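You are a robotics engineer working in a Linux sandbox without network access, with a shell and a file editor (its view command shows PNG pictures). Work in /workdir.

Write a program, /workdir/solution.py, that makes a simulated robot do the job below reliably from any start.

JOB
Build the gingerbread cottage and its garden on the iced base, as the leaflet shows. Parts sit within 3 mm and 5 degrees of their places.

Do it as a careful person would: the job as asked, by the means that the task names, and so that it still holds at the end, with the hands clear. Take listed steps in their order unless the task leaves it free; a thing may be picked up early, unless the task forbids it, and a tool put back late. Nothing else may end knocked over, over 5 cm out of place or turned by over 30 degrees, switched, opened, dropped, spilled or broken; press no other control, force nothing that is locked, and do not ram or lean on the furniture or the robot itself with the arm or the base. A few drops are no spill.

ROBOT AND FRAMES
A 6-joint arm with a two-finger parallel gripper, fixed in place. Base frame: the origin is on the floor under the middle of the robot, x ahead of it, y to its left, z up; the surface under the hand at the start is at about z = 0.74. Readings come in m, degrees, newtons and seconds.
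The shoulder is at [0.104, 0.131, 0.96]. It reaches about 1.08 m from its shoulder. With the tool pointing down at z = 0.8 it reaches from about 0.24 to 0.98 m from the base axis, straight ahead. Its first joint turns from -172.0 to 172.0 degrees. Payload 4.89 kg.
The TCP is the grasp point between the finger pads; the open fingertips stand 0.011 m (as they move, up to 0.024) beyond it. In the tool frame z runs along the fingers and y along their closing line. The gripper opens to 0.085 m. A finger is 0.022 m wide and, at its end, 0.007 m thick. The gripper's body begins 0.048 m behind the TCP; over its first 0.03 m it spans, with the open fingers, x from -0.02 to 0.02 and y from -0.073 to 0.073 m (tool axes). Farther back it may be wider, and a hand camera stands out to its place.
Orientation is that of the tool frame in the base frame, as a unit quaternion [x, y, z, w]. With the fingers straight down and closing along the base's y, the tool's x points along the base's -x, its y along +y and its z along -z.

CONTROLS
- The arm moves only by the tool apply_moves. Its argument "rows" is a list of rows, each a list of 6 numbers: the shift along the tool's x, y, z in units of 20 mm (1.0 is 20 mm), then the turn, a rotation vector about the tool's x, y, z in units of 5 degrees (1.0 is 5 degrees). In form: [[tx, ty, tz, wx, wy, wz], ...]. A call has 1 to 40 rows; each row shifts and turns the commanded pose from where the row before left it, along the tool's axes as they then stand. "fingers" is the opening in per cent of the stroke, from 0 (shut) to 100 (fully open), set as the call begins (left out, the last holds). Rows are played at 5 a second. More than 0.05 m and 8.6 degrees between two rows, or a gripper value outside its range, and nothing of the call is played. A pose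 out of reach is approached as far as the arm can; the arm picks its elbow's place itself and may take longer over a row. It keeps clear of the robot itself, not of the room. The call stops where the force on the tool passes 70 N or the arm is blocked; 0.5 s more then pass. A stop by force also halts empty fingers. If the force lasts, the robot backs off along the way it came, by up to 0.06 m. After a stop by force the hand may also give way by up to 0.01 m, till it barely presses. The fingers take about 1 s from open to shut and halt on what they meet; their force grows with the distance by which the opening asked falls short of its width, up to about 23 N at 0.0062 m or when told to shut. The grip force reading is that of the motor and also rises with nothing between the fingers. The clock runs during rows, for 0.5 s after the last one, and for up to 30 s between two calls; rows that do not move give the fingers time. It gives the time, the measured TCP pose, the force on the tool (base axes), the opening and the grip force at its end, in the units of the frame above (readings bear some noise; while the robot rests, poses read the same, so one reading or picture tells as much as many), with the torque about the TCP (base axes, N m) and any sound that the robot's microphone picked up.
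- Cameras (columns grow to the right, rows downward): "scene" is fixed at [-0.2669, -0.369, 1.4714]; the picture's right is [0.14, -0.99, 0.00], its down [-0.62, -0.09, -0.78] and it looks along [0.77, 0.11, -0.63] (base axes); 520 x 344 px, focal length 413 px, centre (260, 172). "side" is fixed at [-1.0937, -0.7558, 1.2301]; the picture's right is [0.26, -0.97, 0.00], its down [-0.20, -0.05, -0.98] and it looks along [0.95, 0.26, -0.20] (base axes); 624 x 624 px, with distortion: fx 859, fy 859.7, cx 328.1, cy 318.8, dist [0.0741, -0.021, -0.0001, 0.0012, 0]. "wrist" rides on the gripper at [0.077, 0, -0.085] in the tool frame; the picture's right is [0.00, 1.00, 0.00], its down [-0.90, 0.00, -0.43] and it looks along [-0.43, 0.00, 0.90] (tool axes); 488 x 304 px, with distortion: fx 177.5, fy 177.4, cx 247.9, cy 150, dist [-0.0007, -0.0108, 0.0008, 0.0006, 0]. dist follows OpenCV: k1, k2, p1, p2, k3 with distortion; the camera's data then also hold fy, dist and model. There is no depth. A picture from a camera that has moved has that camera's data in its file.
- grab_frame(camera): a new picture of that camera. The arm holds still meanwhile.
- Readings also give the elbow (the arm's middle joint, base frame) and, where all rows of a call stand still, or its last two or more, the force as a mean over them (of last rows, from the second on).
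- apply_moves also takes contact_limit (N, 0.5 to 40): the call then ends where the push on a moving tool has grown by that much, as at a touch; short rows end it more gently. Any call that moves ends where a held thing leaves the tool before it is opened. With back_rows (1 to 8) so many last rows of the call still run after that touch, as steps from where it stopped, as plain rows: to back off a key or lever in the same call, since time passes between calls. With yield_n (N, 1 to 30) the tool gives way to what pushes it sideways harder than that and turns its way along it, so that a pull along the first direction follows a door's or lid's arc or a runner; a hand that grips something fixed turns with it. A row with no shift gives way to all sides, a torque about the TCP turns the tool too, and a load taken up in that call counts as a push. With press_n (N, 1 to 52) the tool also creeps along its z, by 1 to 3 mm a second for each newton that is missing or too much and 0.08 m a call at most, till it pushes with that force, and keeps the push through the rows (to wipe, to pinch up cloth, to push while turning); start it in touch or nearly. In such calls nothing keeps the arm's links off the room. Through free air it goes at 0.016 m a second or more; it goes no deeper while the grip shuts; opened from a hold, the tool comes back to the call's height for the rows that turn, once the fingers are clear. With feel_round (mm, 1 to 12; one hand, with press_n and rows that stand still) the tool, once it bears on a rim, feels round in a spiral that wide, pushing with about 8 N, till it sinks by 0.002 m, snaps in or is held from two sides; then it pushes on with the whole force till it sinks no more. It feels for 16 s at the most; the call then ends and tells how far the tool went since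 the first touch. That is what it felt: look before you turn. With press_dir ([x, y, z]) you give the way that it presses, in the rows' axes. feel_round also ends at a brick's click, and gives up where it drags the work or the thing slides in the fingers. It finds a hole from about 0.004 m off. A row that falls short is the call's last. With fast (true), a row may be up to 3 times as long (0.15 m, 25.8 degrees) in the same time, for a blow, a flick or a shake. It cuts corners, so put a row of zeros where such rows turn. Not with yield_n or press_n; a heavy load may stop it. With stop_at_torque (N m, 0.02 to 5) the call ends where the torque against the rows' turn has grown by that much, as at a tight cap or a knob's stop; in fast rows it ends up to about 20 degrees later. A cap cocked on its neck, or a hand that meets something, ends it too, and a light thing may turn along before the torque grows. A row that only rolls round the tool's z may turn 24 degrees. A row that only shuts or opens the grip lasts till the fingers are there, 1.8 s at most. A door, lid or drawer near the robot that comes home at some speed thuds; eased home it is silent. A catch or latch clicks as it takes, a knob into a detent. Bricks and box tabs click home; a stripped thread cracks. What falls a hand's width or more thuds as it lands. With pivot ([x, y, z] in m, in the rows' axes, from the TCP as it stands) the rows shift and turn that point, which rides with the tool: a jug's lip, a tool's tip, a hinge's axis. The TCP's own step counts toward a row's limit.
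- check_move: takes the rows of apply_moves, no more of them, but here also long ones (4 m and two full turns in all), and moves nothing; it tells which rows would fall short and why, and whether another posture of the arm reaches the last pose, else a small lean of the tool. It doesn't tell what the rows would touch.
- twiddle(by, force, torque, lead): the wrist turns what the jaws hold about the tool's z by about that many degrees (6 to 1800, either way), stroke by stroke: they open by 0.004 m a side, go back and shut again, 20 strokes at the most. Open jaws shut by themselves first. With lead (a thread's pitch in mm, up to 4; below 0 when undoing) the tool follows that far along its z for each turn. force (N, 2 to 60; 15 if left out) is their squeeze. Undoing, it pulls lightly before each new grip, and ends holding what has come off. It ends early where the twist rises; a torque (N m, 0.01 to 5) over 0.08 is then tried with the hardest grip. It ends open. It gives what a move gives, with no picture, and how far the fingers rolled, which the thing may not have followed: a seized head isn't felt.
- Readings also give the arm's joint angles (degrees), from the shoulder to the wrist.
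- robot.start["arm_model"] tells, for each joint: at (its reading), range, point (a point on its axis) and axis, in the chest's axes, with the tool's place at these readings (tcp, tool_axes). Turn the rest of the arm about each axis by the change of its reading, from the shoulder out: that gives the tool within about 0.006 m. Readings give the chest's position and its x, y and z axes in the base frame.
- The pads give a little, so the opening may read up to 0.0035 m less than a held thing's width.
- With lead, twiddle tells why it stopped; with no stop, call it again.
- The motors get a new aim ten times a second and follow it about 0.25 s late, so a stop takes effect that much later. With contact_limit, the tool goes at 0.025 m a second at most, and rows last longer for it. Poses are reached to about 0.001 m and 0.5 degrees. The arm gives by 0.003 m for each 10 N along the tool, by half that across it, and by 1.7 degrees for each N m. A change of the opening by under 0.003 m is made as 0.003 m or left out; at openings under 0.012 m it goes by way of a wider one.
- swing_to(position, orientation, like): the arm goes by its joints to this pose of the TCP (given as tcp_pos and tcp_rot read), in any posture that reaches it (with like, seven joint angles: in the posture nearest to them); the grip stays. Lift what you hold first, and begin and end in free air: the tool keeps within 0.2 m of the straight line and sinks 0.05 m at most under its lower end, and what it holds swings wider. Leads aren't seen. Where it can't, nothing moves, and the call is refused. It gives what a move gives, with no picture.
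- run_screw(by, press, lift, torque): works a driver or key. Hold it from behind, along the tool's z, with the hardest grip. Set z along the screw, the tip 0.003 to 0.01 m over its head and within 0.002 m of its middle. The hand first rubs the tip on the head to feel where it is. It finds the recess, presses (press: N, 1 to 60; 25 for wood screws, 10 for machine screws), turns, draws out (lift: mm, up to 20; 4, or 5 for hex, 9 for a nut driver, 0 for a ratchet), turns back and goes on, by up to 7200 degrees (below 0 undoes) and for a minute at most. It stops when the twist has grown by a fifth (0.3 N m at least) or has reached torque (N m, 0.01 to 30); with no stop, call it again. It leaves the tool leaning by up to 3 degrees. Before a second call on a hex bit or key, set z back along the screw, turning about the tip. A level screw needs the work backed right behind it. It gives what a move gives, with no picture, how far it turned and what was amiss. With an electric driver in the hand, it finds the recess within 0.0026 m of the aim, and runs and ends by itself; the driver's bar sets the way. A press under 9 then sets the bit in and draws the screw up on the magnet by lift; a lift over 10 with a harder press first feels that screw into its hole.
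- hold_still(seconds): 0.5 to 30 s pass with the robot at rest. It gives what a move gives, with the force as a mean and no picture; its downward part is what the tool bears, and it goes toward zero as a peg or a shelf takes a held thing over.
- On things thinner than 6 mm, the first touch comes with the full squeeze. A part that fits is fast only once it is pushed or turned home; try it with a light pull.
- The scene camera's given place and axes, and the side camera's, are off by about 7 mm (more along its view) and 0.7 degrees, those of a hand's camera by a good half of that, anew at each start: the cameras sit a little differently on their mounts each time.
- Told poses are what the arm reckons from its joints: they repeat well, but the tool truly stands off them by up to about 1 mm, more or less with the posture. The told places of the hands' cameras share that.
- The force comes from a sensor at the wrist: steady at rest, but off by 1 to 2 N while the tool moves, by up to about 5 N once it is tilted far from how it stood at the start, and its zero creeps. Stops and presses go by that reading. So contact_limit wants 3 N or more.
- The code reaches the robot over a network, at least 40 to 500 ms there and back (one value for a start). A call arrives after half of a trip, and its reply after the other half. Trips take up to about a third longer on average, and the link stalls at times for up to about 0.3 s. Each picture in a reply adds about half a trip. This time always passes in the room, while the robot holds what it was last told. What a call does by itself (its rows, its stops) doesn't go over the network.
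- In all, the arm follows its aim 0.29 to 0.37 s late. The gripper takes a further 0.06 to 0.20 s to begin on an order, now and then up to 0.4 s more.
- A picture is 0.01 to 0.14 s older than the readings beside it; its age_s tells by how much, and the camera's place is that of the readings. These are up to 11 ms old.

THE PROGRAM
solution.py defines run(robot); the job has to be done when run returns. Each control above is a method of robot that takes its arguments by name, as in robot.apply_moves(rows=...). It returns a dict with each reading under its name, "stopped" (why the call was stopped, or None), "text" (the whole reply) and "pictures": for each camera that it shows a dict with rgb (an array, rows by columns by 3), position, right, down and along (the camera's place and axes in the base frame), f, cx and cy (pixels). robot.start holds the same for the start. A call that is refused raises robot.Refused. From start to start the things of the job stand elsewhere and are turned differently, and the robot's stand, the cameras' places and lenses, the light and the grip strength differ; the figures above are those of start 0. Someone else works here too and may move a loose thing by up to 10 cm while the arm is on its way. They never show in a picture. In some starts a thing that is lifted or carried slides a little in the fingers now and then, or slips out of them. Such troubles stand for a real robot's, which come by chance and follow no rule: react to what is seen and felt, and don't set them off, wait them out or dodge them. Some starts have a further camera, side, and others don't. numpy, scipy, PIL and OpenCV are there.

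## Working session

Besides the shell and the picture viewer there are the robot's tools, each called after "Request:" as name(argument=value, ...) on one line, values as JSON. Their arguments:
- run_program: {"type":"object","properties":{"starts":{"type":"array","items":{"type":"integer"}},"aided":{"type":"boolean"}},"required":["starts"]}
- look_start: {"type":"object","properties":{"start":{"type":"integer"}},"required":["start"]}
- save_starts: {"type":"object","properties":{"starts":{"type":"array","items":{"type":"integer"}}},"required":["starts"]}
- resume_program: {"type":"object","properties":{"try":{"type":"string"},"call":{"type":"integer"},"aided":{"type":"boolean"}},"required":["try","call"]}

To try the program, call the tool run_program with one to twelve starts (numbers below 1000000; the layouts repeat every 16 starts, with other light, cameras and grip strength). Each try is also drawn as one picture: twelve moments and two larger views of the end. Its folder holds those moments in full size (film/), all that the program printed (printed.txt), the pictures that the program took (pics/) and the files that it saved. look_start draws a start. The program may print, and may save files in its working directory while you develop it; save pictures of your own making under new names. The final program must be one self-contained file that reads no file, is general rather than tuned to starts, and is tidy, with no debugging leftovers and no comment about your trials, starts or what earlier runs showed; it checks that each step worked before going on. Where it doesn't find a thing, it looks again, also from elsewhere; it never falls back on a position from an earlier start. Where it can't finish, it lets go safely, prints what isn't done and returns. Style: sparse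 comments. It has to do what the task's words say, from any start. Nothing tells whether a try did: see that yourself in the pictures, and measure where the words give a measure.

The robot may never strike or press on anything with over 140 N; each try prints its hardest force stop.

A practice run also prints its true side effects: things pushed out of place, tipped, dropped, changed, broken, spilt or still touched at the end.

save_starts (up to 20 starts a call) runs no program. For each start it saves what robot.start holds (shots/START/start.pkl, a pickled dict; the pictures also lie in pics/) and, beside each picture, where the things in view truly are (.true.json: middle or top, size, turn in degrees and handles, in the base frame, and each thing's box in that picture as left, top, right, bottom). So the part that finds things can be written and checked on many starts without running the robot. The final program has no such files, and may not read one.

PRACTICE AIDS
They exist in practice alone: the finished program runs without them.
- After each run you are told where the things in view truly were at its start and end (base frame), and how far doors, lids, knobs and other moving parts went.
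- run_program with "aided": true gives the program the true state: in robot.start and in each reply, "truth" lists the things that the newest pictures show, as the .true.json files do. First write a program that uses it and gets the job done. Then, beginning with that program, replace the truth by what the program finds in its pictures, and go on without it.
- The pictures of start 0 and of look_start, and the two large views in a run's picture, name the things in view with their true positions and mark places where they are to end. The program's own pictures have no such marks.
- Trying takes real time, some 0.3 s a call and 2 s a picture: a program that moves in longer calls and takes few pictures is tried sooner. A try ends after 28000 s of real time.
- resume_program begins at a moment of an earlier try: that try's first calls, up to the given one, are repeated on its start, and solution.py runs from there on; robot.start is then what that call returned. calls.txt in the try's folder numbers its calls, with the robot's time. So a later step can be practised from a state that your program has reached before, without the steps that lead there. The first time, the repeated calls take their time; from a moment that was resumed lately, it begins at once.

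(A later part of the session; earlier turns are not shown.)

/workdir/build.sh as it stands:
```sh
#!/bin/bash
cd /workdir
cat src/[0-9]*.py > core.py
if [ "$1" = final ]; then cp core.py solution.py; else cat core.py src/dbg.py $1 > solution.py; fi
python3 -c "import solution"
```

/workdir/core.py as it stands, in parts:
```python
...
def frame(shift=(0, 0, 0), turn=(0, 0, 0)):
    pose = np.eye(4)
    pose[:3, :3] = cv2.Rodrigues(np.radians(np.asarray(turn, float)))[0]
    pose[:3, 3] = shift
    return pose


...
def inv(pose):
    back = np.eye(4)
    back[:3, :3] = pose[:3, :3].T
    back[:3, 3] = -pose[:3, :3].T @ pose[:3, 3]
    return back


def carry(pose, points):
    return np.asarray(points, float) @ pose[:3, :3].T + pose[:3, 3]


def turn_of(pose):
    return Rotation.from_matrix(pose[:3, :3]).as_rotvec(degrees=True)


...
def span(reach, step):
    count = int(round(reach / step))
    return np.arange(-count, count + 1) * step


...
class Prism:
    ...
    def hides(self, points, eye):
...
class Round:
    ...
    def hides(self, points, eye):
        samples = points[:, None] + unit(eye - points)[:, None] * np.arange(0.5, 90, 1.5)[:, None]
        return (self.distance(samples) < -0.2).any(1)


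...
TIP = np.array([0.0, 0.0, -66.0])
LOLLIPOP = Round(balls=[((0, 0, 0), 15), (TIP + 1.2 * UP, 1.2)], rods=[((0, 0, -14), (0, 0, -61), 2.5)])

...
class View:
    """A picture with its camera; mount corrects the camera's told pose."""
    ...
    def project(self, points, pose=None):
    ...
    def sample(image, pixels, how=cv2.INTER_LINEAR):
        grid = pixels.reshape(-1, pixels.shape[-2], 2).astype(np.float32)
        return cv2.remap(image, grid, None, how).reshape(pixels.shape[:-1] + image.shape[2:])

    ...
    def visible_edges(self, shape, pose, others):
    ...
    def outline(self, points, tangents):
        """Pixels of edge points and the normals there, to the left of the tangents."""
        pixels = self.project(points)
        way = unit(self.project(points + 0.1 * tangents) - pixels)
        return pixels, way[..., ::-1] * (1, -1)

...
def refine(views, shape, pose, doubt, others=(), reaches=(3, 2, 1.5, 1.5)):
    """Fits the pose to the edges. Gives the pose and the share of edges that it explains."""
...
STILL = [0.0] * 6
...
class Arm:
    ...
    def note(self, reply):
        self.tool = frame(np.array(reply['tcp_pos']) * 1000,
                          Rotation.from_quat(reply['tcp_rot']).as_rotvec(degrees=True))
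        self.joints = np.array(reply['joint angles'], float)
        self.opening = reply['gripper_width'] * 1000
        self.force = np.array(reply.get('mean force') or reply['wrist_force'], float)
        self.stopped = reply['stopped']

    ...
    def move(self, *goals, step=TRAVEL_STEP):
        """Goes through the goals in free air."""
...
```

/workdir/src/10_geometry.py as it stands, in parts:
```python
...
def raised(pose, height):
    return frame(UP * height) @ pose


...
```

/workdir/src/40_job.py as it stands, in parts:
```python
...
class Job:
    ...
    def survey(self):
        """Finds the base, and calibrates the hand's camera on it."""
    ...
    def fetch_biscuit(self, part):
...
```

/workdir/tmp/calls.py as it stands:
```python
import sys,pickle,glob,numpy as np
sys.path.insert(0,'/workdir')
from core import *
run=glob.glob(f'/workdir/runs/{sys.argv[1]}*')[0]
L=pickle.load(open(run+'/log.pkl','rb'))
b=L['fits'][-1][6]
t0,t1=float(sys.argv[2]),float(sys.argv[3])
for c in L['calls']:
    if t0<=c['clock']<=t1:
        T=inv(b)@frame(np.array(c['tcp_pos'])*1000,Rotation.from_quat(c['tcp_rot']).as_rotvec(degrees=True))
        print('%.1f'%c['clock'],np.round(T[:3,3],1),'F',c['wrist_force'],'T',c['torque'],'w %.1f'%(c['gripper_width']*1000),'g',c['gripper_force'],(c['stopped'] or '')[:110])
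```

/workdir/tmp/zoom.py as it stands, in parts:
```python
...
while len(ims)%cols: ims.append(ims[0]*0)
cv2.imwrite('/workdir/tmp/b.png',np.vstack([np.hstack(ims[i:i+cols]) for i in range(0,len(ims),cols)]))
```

View /workdir/tmp/a.png

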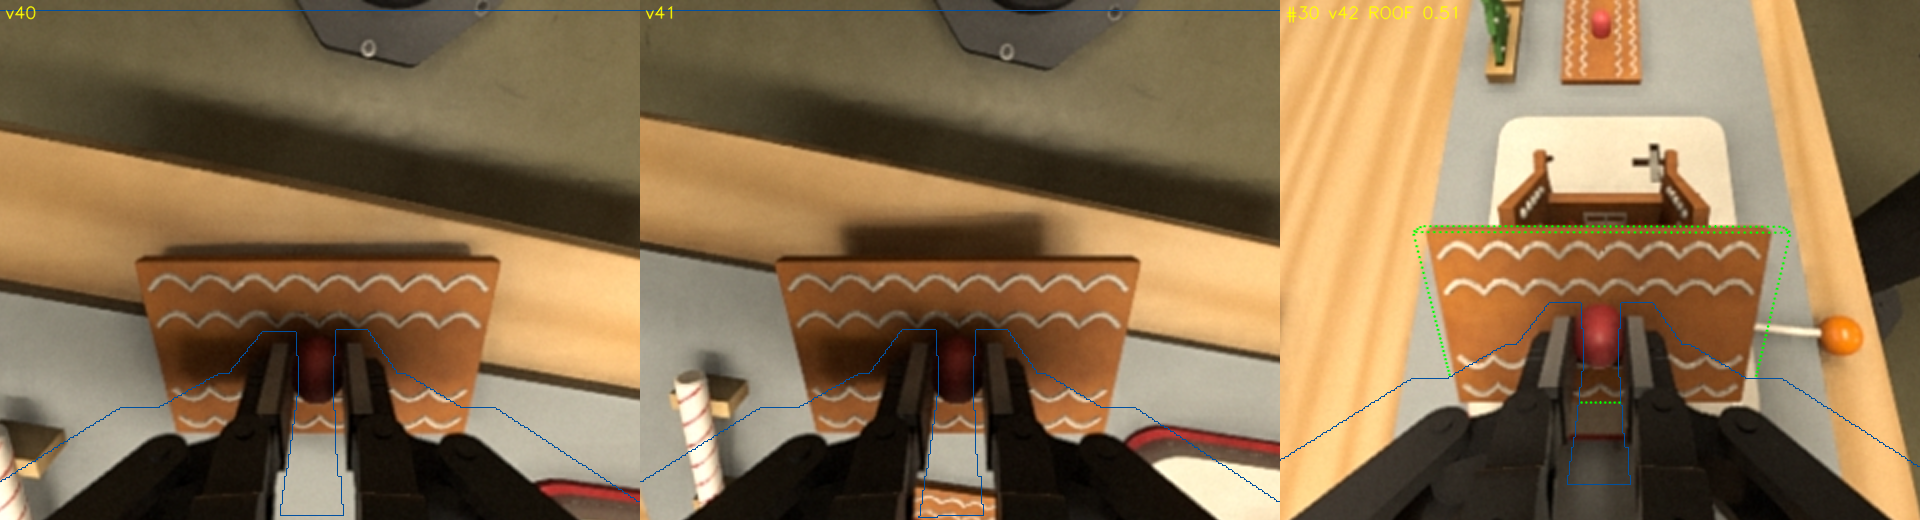

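View /workdir/runs/016_start2/film.png

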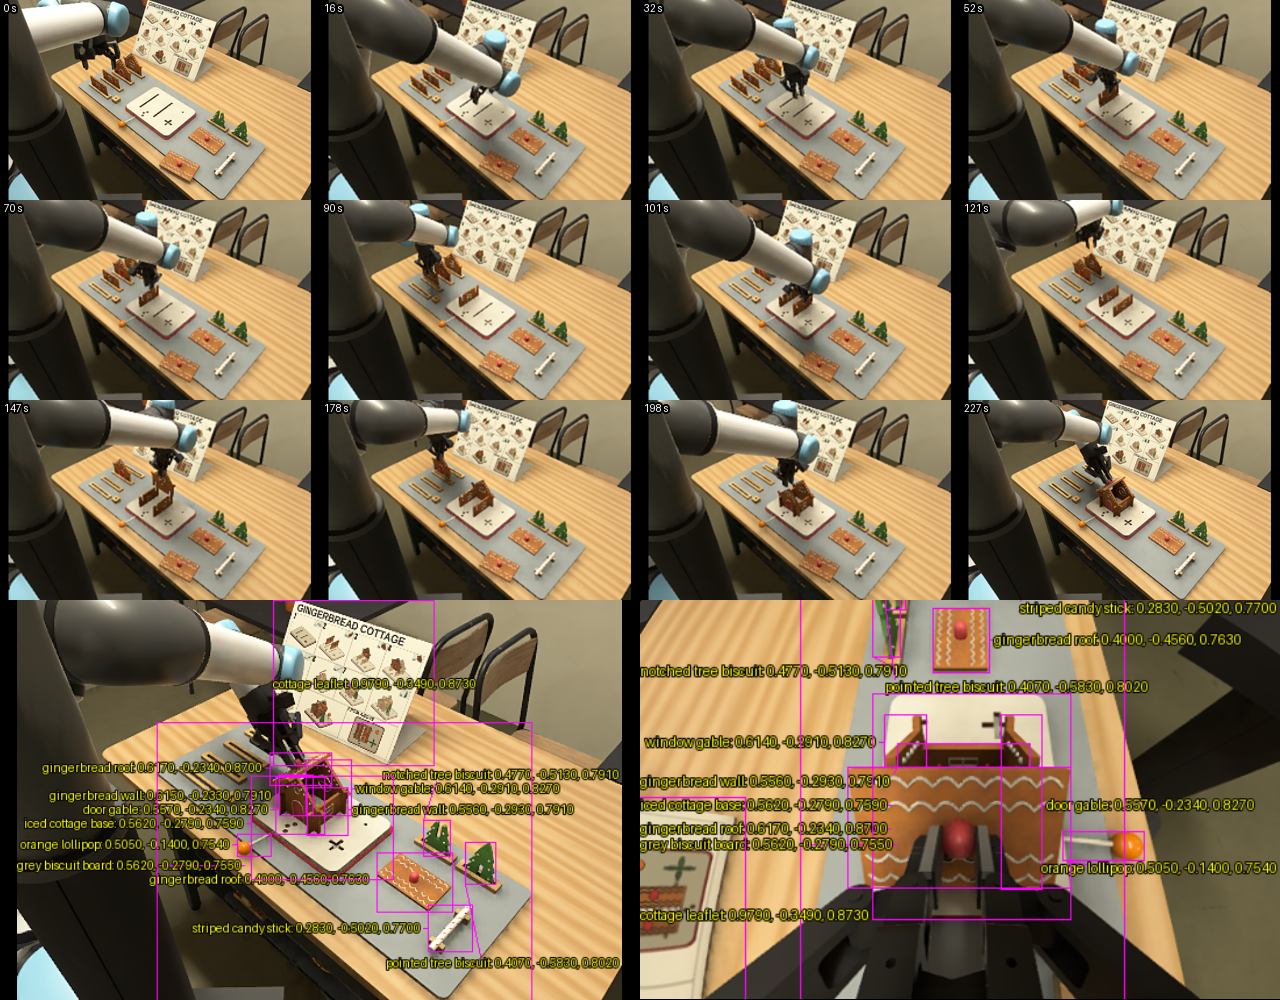

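```bash
cd /workdir && for s in 0 1 2 7; do python3 tmp/calls.py 016_start$s 30 180 | awk '{ if ($0 !~ / g 0\./) print }' | sed 's/.* w /w /' | cut -c1-16 | awk '{printf "%s/%s ", $2,$4}'; echo; done; grep -E "fit#.*(WALL|GABLE|TREE)" runs/016_start7/printed.txt | cut -c1-60 | awk '{printf "%s %s %s%s; ", $1,$2,$4,$5}'; cat > tmp/strip.py <<'EOF'
import sys; sys.path.insert(0,'/workdir')
from core import *
import pickle, glob
ims=[]
for a in sys.argv[1:]:
    if ':' in a:
        L=pickle.load(open('/workdir/runs/'+a.zfill(3).replace(':','_start')+'/log.pkl','rb')); continue
    n=int(a)
    im=L['views'][n][0]['rgb'][40:280,232:264,::-1]
    im=(255*(im/255.)**0.7).astype('u1')
    im=cv2.resize(im,None,fx=4,fy=4,interpolation=cv2.INTER_CUBIC)
    cv2.putText(im,str(n),(5,18),0,0.55,(0,255,255),1,cv2.LINE_AA); ims.append(im)
cv2.imwrite('/workdir/tmp/b.png',np.hstack(ims))
EOF
python3 tmp/strip.py 016:7 12 13 14 15 26 27 28 29 58 59 60 65 66 67
```

```text
6.8/20.5 6.8/20.1 6.8/19.3 6.8/20.2 6.8/20.4 6.8/19.7 6.8/20.2 6.8/20.3 6.8/20.0 6.8/20.0 
6.7/9.7 6.7/10.1 6.7/9.5 6.7/9.9 6.7/9.7 6.7/10.5 6.7/10.0 6.7/30.1 6.7/30.6 6.7/30.0 6.7/30.8 6.7/30.8 6.7/30.6 6.7/31.0 6.7/8.0 6.7/8.3 6.7/8.1 6.7/7.9 6.7/8.5 6.7/8.4 6.7/8.3 6.7/7.6 6.4/28.5 6.4/29.5 6.4/29.4 6.4/29.1 6.4/29.5 6.4/29.6 6.4/29.4 6.4/29.3 
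6.7/25.0 6.7/24.5 6.7/24.9 6.7/25.1 6.7/24.5 6.7/25.1 6.7/24.9 6.7/24.5 6.7/24.3 6.7/25.1 6.7/26.5 6.7/26.6 6.7/26.5 6.7/26.4 6.7/26.9 6.7/25.9 6.7/26.6 6.7/26.6 6.7/25.7 6.7/26.5 6.4/26.2 6.4/26.2 6.4/25.8 6.4/26.1 6.4/25.7 6.4/26.1 6.4/26.1 6.4/26.4 6.4/26.6 6.4/26.4 
6.9/19.2 6.9/18.8 6.9/18.9 6.9/19.5 6.9/18.9 6.9/19.1 6.9/18.7 6.9/18.8 6.9/19.1 6.9/19.4 6.9/20.0 6.9/19.6 6.9/19.3 6.9/19.3 6.9/18.9 6.9/19.0 6.9/19.0 6.9/19.2 6.9/19.6 6.3/19.1 6.3/19.3 6.3/19.4 6.3/18.8 6.3/19.1 6.3/19.0 6.3/19.0 6.3/19.6 6.3/19.5 6.3/19.2 6.3/19.3 6.3/19.1 6.3/19.3 
fit#7 WALL [10]share; fit#8 WALL [10,11]; fit#9 WALL [14]share; fit#11 WALL [16]share; fit#12 WALL [17]share; fit#13 WALL [17,18]; fit#14 WALL [21]share; fit#16 WALL [23]share; fit#17 GABLE [24]share; fit#18 GABLE [24,25]; fit#19 GABLE [28]share; fit#21 GABLE [30]share; fit#22 GABLE [31]share; fit#23 GABLE [31,32]; fit#24 GABLE [35]share; fit#26 GABLE [37]share; fit#43 NOTCHED_TREE [56]share; fit#44 NOTCHED_TREE [56,57]; fit#45 NOTCHED_TREE [60]share; fit#47 NOTCHED_TREE [62]share; fit#48 POINTED_TREE [63]share; fit#49 POINTED_TREE [63,64]; fit#50 POINTED_TREE [67]share; fit#52 POINTED_TREE [68]share; fit#54 POINTED_TREE [69]share; 
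```

View /workdir/tmp/b.png

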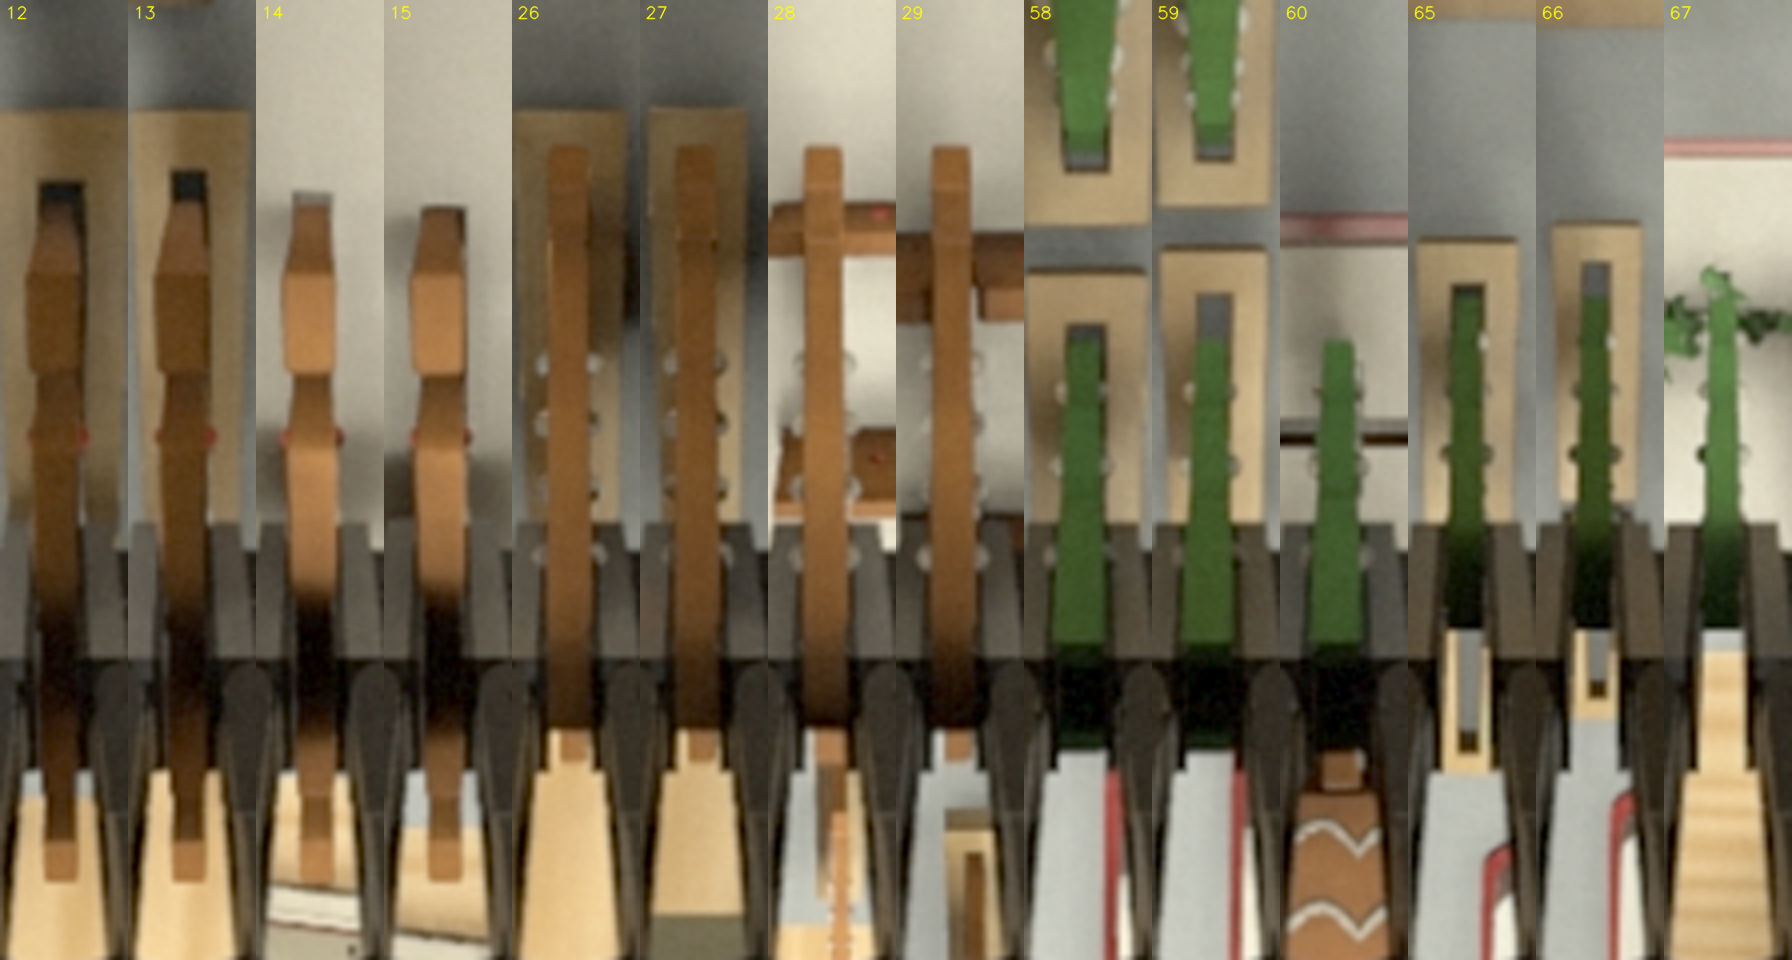

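```bash
cd /workdir && cat > tmp/exp3.py <<'EOF'

def _run(robot):
    job = Job(robot); arm = job.arm
    job.survey()
    class Stop(Exception): pass
    def g(part, width): raise Stop
    job.grasp = g
    def ask(pct, rows=None, **k):
        r = robot.apply_moves(rows=rows or [STILL] * 2, fingers=pct, **k); arm.note(r)
        return '%.1f%%:%.1f/%.1f%s' % (pct, arm.opening, r['gripper_force'], ' CRASH' if 'crash' in r['text'] else '')
    for idx in (0, 7):
        part = job.parts[idx]
        try: job.fetch_biscuit(part)
        except Stop: pass
        out = []
        for pct in (8.6, 8.0, 7.5, 7.0):
            ask(16); out.append(ask(pct))
        print('LIGHT', out)
        out = []
        for k in range(2):
            ask(16); out += [ask(8.4), ask(4.6)]
        print('TWO-STEP', out)
        out = []
        for k in range(2):
            ask(16); out += [ask(5.5, [[0, 0, 0.005, 0, 0, 0], [0, 0, -0.005, 0, 0, 0]] * 3)]
        print('MOVING', out)
        out = []
        for k, pct in ((11.5, 5.5), (16, 5.5), (28, 5.5), (28, 4.5), (28, 0)):
            ask(20); ask(k); out += [ask(pct)]
        print('PLAIN', out)
        ask(28)
        arm.move(raised(arm.aim, 60))
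EOF
./build.sh tmp/exp3.py
```

```text
(no output)
```

Request:
run_program(starts=[1,2,3], aided=true)

```text
start 1: the program ran to its end; ended at 164 s after 100 calls; force stops 0; side effects: cottage tree broken; picture: runs/017_start1/film.png
truly, at the start (base frame, m): gingerbread wall middle [0.597, -0.173, 0.783], turned -135.0 degrees; gingerbread wall middle [0.647, -0.223, 0.783], turned -135.0 degrees; door gable middle [0.696, -0.272, 0.809], turned -135.0 degrees; window gable middle [0.746, -0.322, 0.809], turned -135.0 degrees; gingerbread roof middle [0.188, -0.533, 0.763], turned -26.0 degrees; gingerbread roof middle [0.312, -0.649, 0.763], turned 127.0 degrees; striped candy stick middle [0.177, -0.679, 0.77], turned -135.0 degrees; notched tree biscuit middle [0.371, -0.69, 0.791], turned -135.0 degrees; pointed tree biscuit middle [0.3, -0.76, 0.802], turned -135.0 degrees; orange lollipop middle [0.6, -0.504, 0.76], turned -40.0 degrees; iced cottage base middle [0.456, -0.456, 0.759], turned -135.0 degrees; grey biscuit board middle [0.456, -0.456, 0.755], turned -135.0 degrees
truly, at the end (base frame, m): gingerbread wall middle [0.598, -0.174, 0.783], turned -135.0 degrees; gingerbread wall middle [0.647, -0.223, 0.783], turned -135.0 degrees; door gable middle [0.696, -0.272, 0.809], turned -135.0 degrees; window gable middle [0.746, -0.322, 0.809], turned -135.0 degrees; gingerbread roof middle [0.188, -0.533, 0.763], turned -26.0 degrees; gingerbread roof middle [0.312, -0.649, 0.763], turned 127.0 degrees; striped candy stick middle [0.177, -0.679, 0.77], turned -135.0 degrees; notched tree biscuit middle [-3.391, 17.042, -59.959], turned -135.0 degrees; pointed tree biscuit middle [0.3, -0.76, 0.802], turned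 -135.0 degrees; orange lollipop middle [0.6, -0.504, 0.76], turned -40.0 degrees; iced cottage base middle [0.456, -0.456, 0.759], turned -135.0 degrees; grey biscuit board middle [0.456, -0.456, 0.755], turned -135.0 degrees
6, 0.41, 0.01] at [0.81, 0.12, -0.14] [-0.16, 0.41, 0.01]
  landed off 0.89 mm 0.18 deg
  fit#2 BASE_TOP views [5] share 0.99 moved [0.16, 0.2, -0.4] [-0.03, 0.36, 0.08] at [1.16, 0.2, -0.4] [-0.03, 0.36, 0.08]
  landed off 1.16 mm 0.05 deg
  fit#3 BASE_TOP views [6] share 0.98 moved [-0.43, -0.03, -0.18] [0.3, 0.09, -0.0] at [2.57, 2.97, -0.18] [0.3, 0.09, -0.0]
  landed off 0.61 mm 0.13 deg
  fit#4 BASE_TOP views [7] share 0.98 moved [-0.23, -0.04, -0.85] [0.35, -0.03, 0.09] at [3.77, 2.96, -0.85] [0.35, -0.03, 0.09]
  fit#5 BASE_TOP views [8] share 1.00 moved [0.24, -0.42, -0.17] [-0.19, -0.03, 0.06] at [4.24, -1.42, -0.17] [-0.19, -0.03, 0.06]
  landed off 0.64 mm 0.15 deg
  fit#6 BASE_TOP views [9] share 1.00 moved [-0.48, 0.55, -0.21] [-0.19, -0.03, -0.01] at [3.52, -1.45, -0.21] [-0.19, -0.03, -0.01]
  mount [-0.82, 0.29, 0.37] [-0.09, -0.4, 0.11] board [455.59, -455.74, 749.55] [-0.0, -0.0, -135.19]
== fetch_biscuit ['left wall'] t=28 cpu 5
  landed off 0.82 mm 0.16 deg
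  fit#7 WALL views [10] share 0.81 moved [-0.24, -0.29, -0.06] [0.11, 0.03, 0.11] at [-300.24, -100.29, -0.06] [0.81, 0.03, 0.11]
  fit#8 WALL views [10, 11] share 0.84 moved [0.16, -0.03, 0.03] [0.09, 0.0, -0.09] at [-300.07, -100.32, -0.03] [0.9, 0.03, 0.01]
  feel left 0.00 [-0.03 -0.35  0.21]  [ 0.5 -0.4  0.4] w 23.5
  landed off 0.76 mm 0.36 deg
LIGHT ['8.6%:7.2/0.0', '8.0%:7.2/0.2', '7.5%:6.7/2.6', '7.0%:6.7/4.0']
TWO-STEP ['8.4%:7.2/0.1', '4.6%:6.7/30.7', '8.4%:8.1/0.1', '4.6%:6.7/10.8']
MOVING ['5.5%:6.7/6.8', '5.5%:6.7/6.1']
PLAIN ['5.5%:6.7/7.6', '5.5%:6.7/6.0', '5.5%:6.7/5.5', '4.5%:6.7/10.4', '0.0%:6.7/34.2']
  landed off 0.65 mm 0.25 deg
== fetch_biscuit ['notched tree'] t=96 cpu 6
  landed off 0.70 mm 0.26 deg
  fit#9 NOTCHED_TREE views [12] share 0.65 moved [0.68, -0.04, -0.06] [0.07, -0.02, -0.02] at [225.68, 104.96, -0.06] [-0.63, -0.02, -0.02]
  landed off 0.80 mm 0.35 deg
  fit#10 NOTCHED_TREE views [12, 13] share 0.66 moved [-0.22, -0.07, 0.04] [-0.04, -0.04, 0.03] at [225.46, 104.89, -0.02] [-0.67, -0.05, 0.01]
  landed off 0.67 mm 0.35 deg
  feel left 0.00 [ 0.41  0.18 -0.37]  [-0.4 -0.5 -0.3] w 24.1
  landed off 0.68 mm 0.28 deg
LIGHT ['8.6%:8.1/0.0', '8.0%:6.7/3.1', '7.5%:6.7/3.9', '7.0%:6.7/3.9']
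TWO-STEP ['8.4%:7.5/0.1', '4.6%:6.7/10.1', '8.4%:7.5/0.0', '4.6%:6.7/12.7']
  !! t=134.2 ['heard: crash']
MOVING ['5.5%:8.4/22.2 CRASH', '5.5%:5.2/0.0']
PLAIN ['5.5%:4.9/0.0', '5.5%:5.2/0.1', '5.5%:4.9/0.1', '4.5%:3.5/0.2', '0.0%:0.0/28.0']
END t=164 cpu 6 views 14

start 2: the program ran to its end; ended at 171 s after 100 calls; force stops 0; side effects: cottage tree broken; picture: runs/017_start2/film.png
truly, at the start (base frame, m): gingerbread wall middle [0.704, 0.004, 0.783], turned -135.0 degrees; gingerbread wall middle [0.753, -0.046, 0.783], turned -135.0 degrees; door gable middle [0.803, -0.095, 0.809], turned -135.0 degrees; window gable middle [0.852, -0.145, 0.809], turned -135.0 degrees; gingerbread roof middle [0.288, -0.342, 0.763], turned -34.0 degrees; gingerbread roof middle [0.4, -0.456, 0.763], turned -45.0 degrees; striped candy stick middle [0.283, -0.502, 0.77], turned -135.0 degrees; notched tree biscuit middle [0.477, -0.513, 0.791], turned -135.0 degrees; pointed tree biscuit middle [0.407, -0.583, 0.802], turned -135.0 degrees; orange lollipop middle [0.505, -0.14, 0.754], turned -142.0 degrees; iced cottage base middle [0.562, -0.279, 0.759], turned -135.0 degrees; grey biscuit board middle [0.562, -0.279, 0.755], turned -135.0 degrees
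truly, at the end (base frame, m): gingerbread wall middle [0.704, 0.003, 0.783], turned -135.0 degrees; gingerbread wall middle [0.753, -0.046, 0.783], turned -135.0 degrees; door gable middle [0.803, -0.095, 0.809], turned -135.0 degrees; window gable middle [0.852, -0.145, 0.809], turned -135.0 degrees; gingerbread roof middle [0.288, -0.342, 0.763], turned -34.0 degrees; gingerbread roof middle [0.4, -0.456, 0.763], turned -45.0 degrees; striped candy stick middle [0.283, -0.502, 0.77], turned -135.0 degrees; notched tree biscuit middle [-3.288, 17.218, -59.959], turned -135.0 degrees; pointed tree biscuit middle [0.407, -0.583, 0.802], turned -135.0 degrees; orange lollipop middle [0.505, -0.14, 0.754], turned -142.0 degrees; iced cottage base middle [0.562, -0.279, 0.759], turned -135.0 degrees; grey biscuit board middle [0.562, -0.279, 0.755], turned -135.0 degrees; knurled collar nut middle [0.414, -0.477, 0.469], turned -135.0 degrees; yellow guide bush middle [0.481, -0.403, 0.466], turned -135.0 degrees; brown pump knob middle [0.332, -0.544, 0.464], turned -135.0 degrees
 -0.01] [-0.1, -0.01, 0.06] at [0.05, -1.27, -0.01] [-0.1, -0.01, 0.06]
  landed off 0.47 mm 0.25 deg
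  fit#2 BASE_TOP views [5] share 0.99 moved [0.28, -0.39, 0.9] [-0.07, -0.09, -0.05] at [0.28, -1.39, 0.9] [-0.07, -0.09, -0.05]
  fit#3 BASE_TOP views [6] share 0.99 moved [0.45, 0.29, 0.19] [-0.03, 0.06, -0.0] at [-2.55, -5.71, 0.19] [-0.03, 0.06, -0.0]
  landed off 0.68 mm 0.32 deg
  fit#4 BASE_TOP views [7] share 0.96 moved [-0.3, 0.14, 0.14] [-0.07, 0.14, -0.07] at [-4.3, -5.86, 0.14] [-0.07, 0.14, -0.07]
  landed off 0.10 mm 0.26 deg
  fit#5 BASE_TOP views [8] share 1.00 moved [-0.36, 0.29, 0.25] [0.11, -0.1, -0.01] at [-4.36, 1.29, 0.25] [0.11, -0.1, -0.01]
  fit#6 BASE_TOP views [9] share 0.99 moved [-0.53, -0.32, 0.1] [0.11, -0.09, 0.01] at [-3.53, 1.68, 0.1] [0.11, -0.09, 0.01]
  mount [3.6, -1.04, -0.42] [-0.08, -0.01, 0.11] board [563.39, -279.08, 749.73] [-0.0, -0.0, -134.89]
== fetch_biscuit ['left wall'] t=29 cpu 6
  landed off 0.65 mm 0.18 deg
  fit#7 WALL views [10] share 0.75 moved [-0.47, 0.04, -0.03] [-0.21, -0.0, 0.16] at [-300.47, -99.96, -0.03] [-0.21, -0.0, 0.16]
  landed off 0.96 mm 0.22 deg
  fit#8 WALL views [10, 11] share 0.82 moved [0.23, -0.42, 0.02] [-0.38, 0.02, -0.41] at [-300.23, -100.38, -0.01] [-0.59, 0.01, -0.25]
  landed off 0.61 mm 0.22 deg
  feel left 0.00 [ 0.44 -0.02 -0.08]  [-0.4 -0.3  0.5] w 23.0
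LIGHT ['8.6%:6.7/0.0', '8.0%:6.7/2.4', '7.5%:6.7/3.5', '7.0%:6.7/3.6']
TWO-STEP ['8.4%:7.0/0.0', '4.6%:6.7/9.8', '8.4%:6.7/1.4', '4.6%:6.7/23.7']
MOVING ['5.5%:6.7/7.1', '5.5%:6.7/5.2']
PLAIN ['5.5%:6.7/5.9', '5.5%:6.7/24.9', '5.5%:6.7/6.8', '4.5%:6.7/9.9', '0.0%:6.7/29.9']
  landed off 0.23 mm 0.35 deg
== fetch_biscuit ['notched tree'] t=99 cpu 6
  landed off 1.14 mm 0.24 deg
  fit#9 NOTCHED_TREE views [12] share 0.56 moved [-0.15, -0.26, -0.1] [-0.2, 0.0, -0.07] at [225.85, 104.75, -0.1] [0.5, 0.0, -0.07]
  landed off 1.11 mm 0.14 deg
  fit#10 NOTCHED_TREE views [12, 13] share 0.62 moved [-0.21, -0.26, -0.11] [-0.4, -0.0, -0.11] at [225.64, 104.49, -0.21] [0.1, 0.0, -0.18]
  landed off 0.86 mm 0.14 deg
  feel left 0.00 [ 0.2  -0.66  0.43]  [0.  0.5 0. ] w 24.0
  landed off 0.73 mm 0.14 deg
LIGHT ['8.6%:8.0/0.2', '8.0%:6.7/2.9', '7.5%:6.7/2.7', '7.0%:6.7/2.7']
  !! t=130.4 ['heard: crash']
TWO-STEP ['8.4%:8.0/0.1', '4.6%:7.7/18.3 CRASH', '8.4%:8.0/0.1', '4.6%:3.8/0.0']
MOVING ['5.5%:3.8/0.0', '5.5%:4.5/0.1']
PLAIN ['5.5%:3.5/0.2', '5.5%:3.5/0.0', '5.5%:5.1/0.2', '4.5%:4.8/0.0', '0.0%:0.0/24.2']
END t=170 cpu 7 views 14

start 3: the program ran to its end; ended at 177 s after 100 calls; force stops 0; side effects: cottage tree broken; picture: runs/017_start3/film.png
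truly, at the start (base frame, m): gingerbread wall middle [0.704, 0.004, 0.783], turned -135.0 degrees; gingerbread wall middle [0.753, -0.046, 0.783], turned -135.0 degrees; door gable middle [0.803, -0.095, 0.809], turned -135.0 degrees; window gable middle [0.852, -0.145, 0.809], turned -135.0 degrees; gingerbread roof middle [0.313, -0.363, 0.763], turned 57.0 degrees; gingerbread roof middle [0.4, -0.456, 0.763], turned -45.0 degrees; striped candy stick middle [0.283, -0.502, 0.77], turned -135.0 degrees; notched tree biscuit middle [0.477, -0.513, 0.791], turned -135.0 degrees; pointed tree biscuit middle [0.407, -0.583, 0.802], turned -135.0 degrees; orange lollipop middle [0.7, -0.189, 0.761], turned 168.0 degrees; iced cottage base middle [0.562, -0.279, 0.759], turned -135.0 degrees; grey biscuit board middle [0.562, -0.279, 0.755], turned -135.0 degrees
truly, at the end (base frame, m): gingerbread wall middle [0.703, 0.004, 0.783], turned -135.0 degrees; gingerbread wall middle [0.753, -0.046, 0.783], turned -135.0 degrees; door gable middle [0.803, -0.095, 0.809], turned -135.0 degrees; window gable middle [0.852, -0.145, 0.809], turned -135.0 degrees; gingerbread roof middle [0.313, -0.363, 0.763], turned 57.0 degrees; gingerbread roof middle [0.399, -0.456, 0.763], turned -45.0 degrees; striped candy stick middle [0.283, -0.502, 0.77], turned -135.0 degrees; notched tree biscuit middle [-3.288, 17.218, -59.959], turned -135.0 degrees; pointed tree biscuit middle [0.407, -0.583, 0.802], turned -135.0 degrees; orange lollipop middle [0.7, -0.189, 0.761], turned 168.0 degrees; iced cottage base middle [0.562, -0.279, 0.759], turned -135.0 degrees; grey biscuit board middle [0.562, -0.279, 0.755], turned -135.0 degrees
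.1] at [-1.0, -0.12, 0.59] [-0.33, -0.31, 0.1]
  landed off 0.57 mm 0.27 deg
  fit#2 BASE_TOP views [5] share 0.99 moved [-0.12, -0.54, 0.38] [-0.24, -0.38, -0.12] at [-1.12, -0.54, 0.38] [-0.24, -0.38, -0.12]
  landed off 0.66 mm 0.17 deg
  fit#3 BASE_TOP views [6] share 0.99 moved [-0.79, -0.06, 0.67] [-0.26, 0.27, -0.03] at [-5.79, -3.06, 0.67] [-0.26, 0.27, -0.03]
  fit#4 BASE_TOP views [7] share 0.98 moved [0.22, 0.49, 0.34] [-0.08, 0.42, -0.1] at [-7.78, -2.51, 0.34] [-0.08, 0.42, -0.1]
  landed off 0.64 mm 0.16 deg
  fit#5 BASE_TOP views [8] share 1.00 moved [0.15, 0.12, 0.22] [0.38, -0.42, -0.12] at [-3.85, 4.12, 0.22] [0.38, -0.42, -0.12]
  fit#6 BASE_TOP views [9] share 1.00 moved [0.24, 0.02, 0.65] [0.3, -0.44, 0.03] at [-3.76, 4.02, 0.65] [0.3, -0.44, 0.03]
  mount [2.77, -0.62, 1.07] [-0.32, 0.3, 0.17] board [563.37, -279.11, 749.34] [-0.0, -0.0, -134.87]
== fetch_biscuit ['left wall'] t=29 cpu 5
  landed off 0.69 mm 0.13 deg
  fit#7 WALL views [10] share 0.78 moved [-0.87, -0.02, -0.01] [-0.35, -0.01, 0.13] at [-300.87, -100.02, -0.01] [-0.35, -0.01, 0.13]
  fit#8 WALL views [10, 11] share 0.76 moved [-0.03, 0.34, -0.44] [0.09, -0.02, -0.08] at [-300.9, -99.68, -0.45] [-0.26, -0.03, 0.05]
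  landed off 0.51 mm 0.12 deg
  feel left 0.00 [-0.05  0.09  0.29]  [ 0.  -0.3  0.4] w 24.0
LIGHT ['8.6%:7.6/0.0', '8.0%:7.6/0.0', '7.5%:7.2/0.0', '7.0%:6.8/1.4']
TWO-STEP ['8.4%:7.6/0.1', '4.6%:6.4/37.5', '8.4%:8.0/0.1', '4.6%:6.4/37.5']
MOVING ['5.5%:6.8/9.0', '5.5%:6.8/7.1']
PLAIN ['5.5%:6.8/7.2', '5.5%:6.8/6.0', '5.5%:6.8/35.5', '4.5%:6.8/37.8', '0.0%:6.4/39.9']
  landed off 0.75 mm 0.12 deg
== fetch_biscuit ['notched tree'] t=104 cpu 6
  landed off 0.78 mm 0.35 deg
  fit#9 NOTCHED_TREE views [12] share 0.67 moved [0.81, -0.17, -0.11] [-0.05, -0.01, -0.06] at [225.81, 104.83, -0.12] [0.65, -0.01, -0.06]
  landed off 0.87 mm 0.25 deg
  fit#10 NOTCHED_TREE views [12, 13] share 0.65 moved [-0.14, -0.06, -0.03] [-0.09, -0.02, -0.11] at [225.67, 104.77, -0.14] [0.57, -0.03, -0.18]
  landed off 0.59 mm 0.19 deg
  feel left 0.00 [-0.15 -0.03  0.19]  [ 0.2 -0.2  0.5] w 24.0
  landed off 0.60 mm 0.19 deg
LIGHT ['8.6%:8.0/0.1', '8.0%:6.8/3.6', '7.5%:6.8/4.2', '7.0%:6.8/3.5']
  !! t=136.1 ['heard: crash']
TWO-STEP ['8.4%:7.6/0.0', '4.6%:7.6/20.9 CRASH', '8.4%:8.0/0.1', '4.6%:4.0/0.0']
MOVING ['5.5%:3.6/0.1', '5.5%:5.6/0.0']
PLAIN ['5.5%:4.4/0.0', '5.5%:4.8/0.0', '5.5%:4.0/0.0', '4.5%:4.0/0.0', '0.0%:0.0/32.8']
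  landed off 0.97 mm 0.21 deg
END t=176 cpu 6 views 14
```

```bash
cd /workdir && cat > tmp/inhand_data.py <<'EOF'
import sys; sys.path.insert(0,'/workdir')
from core import *
import pickle
data=[]
for r in ['009_start7','016_start7','016_start0','016_start1','016_start2']:
    L=pickle.load(open(f'/workdir/runs/{r}/log.pkl','rb'))
    last=-9
    for vs,name,before,after,share,pts,b in L['fits']:
        if len(vs)==1 and name in('WALL','GABLE','NOTCHED_TREE','POINTED_TREE','STICK','ROOF','LOLLIPOP'):
            n=vs[0]; pic,mount,tool,op=L['views'][n]
            held=inv(tool)@before
            if op>{'ROOF':20,'LOLLIPOP':30,'STICK':14}.get(name,9) or n-last<3: 
                if op<9: last=n
                continue
            last=n
            if r=='009_start7' and name=='NOTCHED_TREE': continue
            for k,tag in ((n-2,'grasp'),(n-1,'lift'),(n,'hover')):
                data.append((r,k,tag,name,L['views'][k],held))
pickle.dump(data,open('/workdir/tmp/inhand.pkl','wb'))
print(len(data))
EOF
python3 tmp/inhand_data.py
cat > tmp/track1.py <<'EOF'
import sys; sys.path.insert(0,'/workdir')
from core import *
import core, pickle, time
data=pickle.load(open('/workdir/tmp/inhand.pkl','rb'))
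def sil(prism, eye):
    """rungs: (points, tangent, signed)"""
    out=[]
    e=eye[::2]
    ang=np.arctan2(prism.outline[:,0]-e[0], e[1]-prism.outline[:,1])
    for k,(x,z) in enumerate(prism.outline):
        p=np.array([[x,0,z]],float)
        if prism.hides(p,eye)[0]: continue
        s=1 if k==ang.argmax() else -1 if k==ang.argmin() else 0
        out.append((x,z,s))
    return np.array(out)
def scores(view, prism, held, steps, W):
    tool=view.tool; pose=tool@held
    grip=frame((0,0,10))
    moves=np.tile(np.eye(4),(len(steps),1,1)); moves[:,0,3]=steps[:,0]; moves[:,2,3]=steps[:,1]
    moves[:,:3,:3]=Rotation.from_rotvec(np.outer(steps[:,2],[0,1,0]),degrees=True).as_matrix()
    poses=tool@grip@moves@inv(grip)@held
    eye=carry(inv(pose),view.eye)
    R=sil(prism,eye)
    turns=poses[:,:3,:3].transpose(0,2,1)
    tot=np.zeros(len(steps))
    def slope(P,Tn):
        pts=P@turns+poses[:,None,:3,3]
        px,nm=view.outline(pts,Tn@turns)
        ch=sum(view.sample(view.slopes[k],px)*nm[...,k,None] for k in (0,1))/(view.sample(view.level[...,0],px)+1)[...,None]
        return px,nm,ch
    for x,z,s in R:
        P=np.array([(x,y,z) for y in (-1.5,0,1.5)],float); Tn=np.tile([0,1.,0],(3,1))
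        px,nm,ch=slope(P,Tn); ch=ch.mean(1)
        if s:
            o=view.project(carry(pose,[(x,0,z)]))[0]-view.project(carry(pose,[(0,0,40)]))[0]
            v=np.maximum(ch[:,2]*np.sign(o@nm[len(nm)//2,0]),0); tot+=W['sil']*v/(v+W['h'])
        else:
            v=np.sqrt((ch**2).mean(-1)); tot+=W['in']*v/(v+W['h2'])
    rims=view.visible_edges(prism,pose,()); rims=rims[abs(rims[:,4])<0.5][::2]
    px,nm,ch=slope(rims[:,:3],rims[:,3:])
    v=np.sqrt((ch**2).mean(-1)); tot+=W['side']*(v/(v+0.1)).mean(1)
    return tot,poses
def track(view,prism,held,W):
    def grid(c,a,b,r): return np.array(list(itertools.product(c[0]+span(*a),c[1]+span(*b),c[2]+span(*r))))
    def prior(s): return W['prior']*np.sqrt((s[:,0]/4)**2+(s[:,1]/10)**2+(s[:,2]/5)**2)
    st=grid((0,0,0),(6,0.75),(13,1),(7,0.6))
    sc,poses=scores(view,prism,held,st,W); sc=sc-prior(st)
    best=None
    for i in np.argsort(-sc)[:6]:
        s2=grid(st[i],(0.6,0.2),(0.9,0.3),(0.45,0.15))
        sc2,p2=scores(view,prism,held,s2,W); sc2-=prior(s2)
        if best is None or sc2.max()>best[0]: best=(sc2.max(),p2[sc2.argmax()])
    return best
if __name__=='__main__':
    W=dict(sil=2,h=0.1,h2=0.05,side=float(sys.argv[1]),prior=float(sys.argv[2])); W['in']=float(sys.argv[3])
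    rng=np.random.default_rng(0)
    E={}
    t=time.time()
    for r,k,tag,name,v,held in data:
        if name in('ROOF','STICK','LOLLIPOP') or tag=='grasp': continue
        view=View(*v); prism=getattr(core,name)
        pose,_=refine([view],prism,view.tool@held,(0,0.5,0,0.5,0,0.5)); held=inv(view.tool)@pose
        g=frame((0,0,10))
        h0=g@frame((rng.normal()*1.5,0,rng.uniform(-9,3)),(0,rng.normal()*2,0))@inv(g)@held
        sc,p=track(view,prism,h0,W)
        d=inv(pose)@p
        E.setdefault((name,tag),[]).append((d[0,3],d[2,3],turn_of(d)[1]))
    for k,v in E.items(): print(k,' '.join('(%.1f %.1f %.1f)'%e for e in v))
    print(time.time()-t)
EOF
python3 tmp/track1.py 6 0.3 1 & python3 tmp/track1.py 20 0.3 1 > tmp/o2.txt; wait; cat tmp/o2.txt
```

```text
96
('WALL', 'lift') (2.3 2.1 -1.4) (6.5 5.1 -3.5) (2.1 1.4 -1.2) (6.7 5.7 -3.5) (2.1 1.7 -1.6) (0.6 0.8 -0.0) (-0.4 -0.3 0.7) (2.2 1.9 -1.4) (6.8 5.0 -3.1)
('WALL', 'hover') (-0.3 2.1 0.6) (-1.7 -0.5 0.5) (-0.5 1.3 0.6) (-0.4 -0.1 0.1) (0.5 0.6 -0.6) (0.0 -0.3 0.4) (0.1 -0.3 0.7) (1.1 0.4 -0.5) (0.7 0.3 -0.2)
('GABLE', 'lift') (-0.7 0.1 0.4) (0.5 0.3 -0.2) (0.1 -0.1 0.1) (0.1 0.1 0.2) (-0.1 0.2 0.0) (-1.2 0.0 0.7) (7.7 0.7 -6.2) (-0.8 1.1 1.1)
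('GABLE', 'hover') (4.8 -3.8 -4.3) (-0.5 -0.4 0.2) (-1.7 1.6 1.8) (3.9 -3.7 -3.6) (4.7 -3.2 -4.1) (-3.4 1.7 2.3) (4.5 -3.4 -3.3) (-0.0 0.5 0.4)
('POINTED_TREE', 'lift') (-0.4 2.8 1.5) (-1.0 0.1 0.7)
('POINTED_TREE', 'hover') (5.6 -0.2 -3.1) (8.0 -3.8 -5.9)
('NOTCHED_TREE', 'lift') (-0.9 -0.8 -0.6)
('NOTCHED_TREE', 'hover') (-1.0 -1.1 -0.5)
10.328227281570435
('WALL', 'lift') (2.3 2.1 -1.4) (6.2 4.8 -3.4) (2.3 1.6 -1.3) (6.6 5.7 -3.5) (2.2 1.8 -1.7) (0.6 0.8 -0.0) (-0.4 -0.3 0.7) (2.1 1.8 -1.2) (6.8 5.0 -3.1)
('WALL', 'hover') (-1.0 1.2 0.9) (-1.7 -0.8 0.4) (-0.5 1.3 0.6) (-1.2 -0.7 0.6) (0.5 0.6 -0.6) (0.0 -0.3 0.4) (0.1 -0.4 0.5) (1.0 0.3 -0.5) (0.3 -0.1 -0.0)
('GABLE', 'lift') (-0.0 0.3 -0.2) (0.6 0.2 -0.3) (-0.3 -0.4 0.4) (-0.0 -0.0 0.0) (-0.1 0.2 0.0) (-1.2 0.0 0.7) (8.5 1.6 -6.5) (-2.5 6.8 2.7)
('GABLE', 'hover') (-0.8 -9.3 -0.3) (-1.2 -0.2 0.8) (-2.2 2.0 2.2) (-3.8 -11.2 2.1) (1.3 -6.5 -1.7) (-3.4 1.7 2.3) (4.5 -3.4 -3.3) (0.0 0.2 0.2)
('POINTED_TREE', 'lift') (-0.4 2.8 1.5) (-1.0 0.1 0.7)
('POINTED_TREE', 'hover') (5.6 -0.8 -3.4) (8.2 -4.5 -6.4)
('NOTCHED_TREE', 'lift') (-0.9 -0.8 -0.6)
('NOTCHED_TREE', 'hover') (-1.3 -0.6 0.1)
10.326962947845459
```

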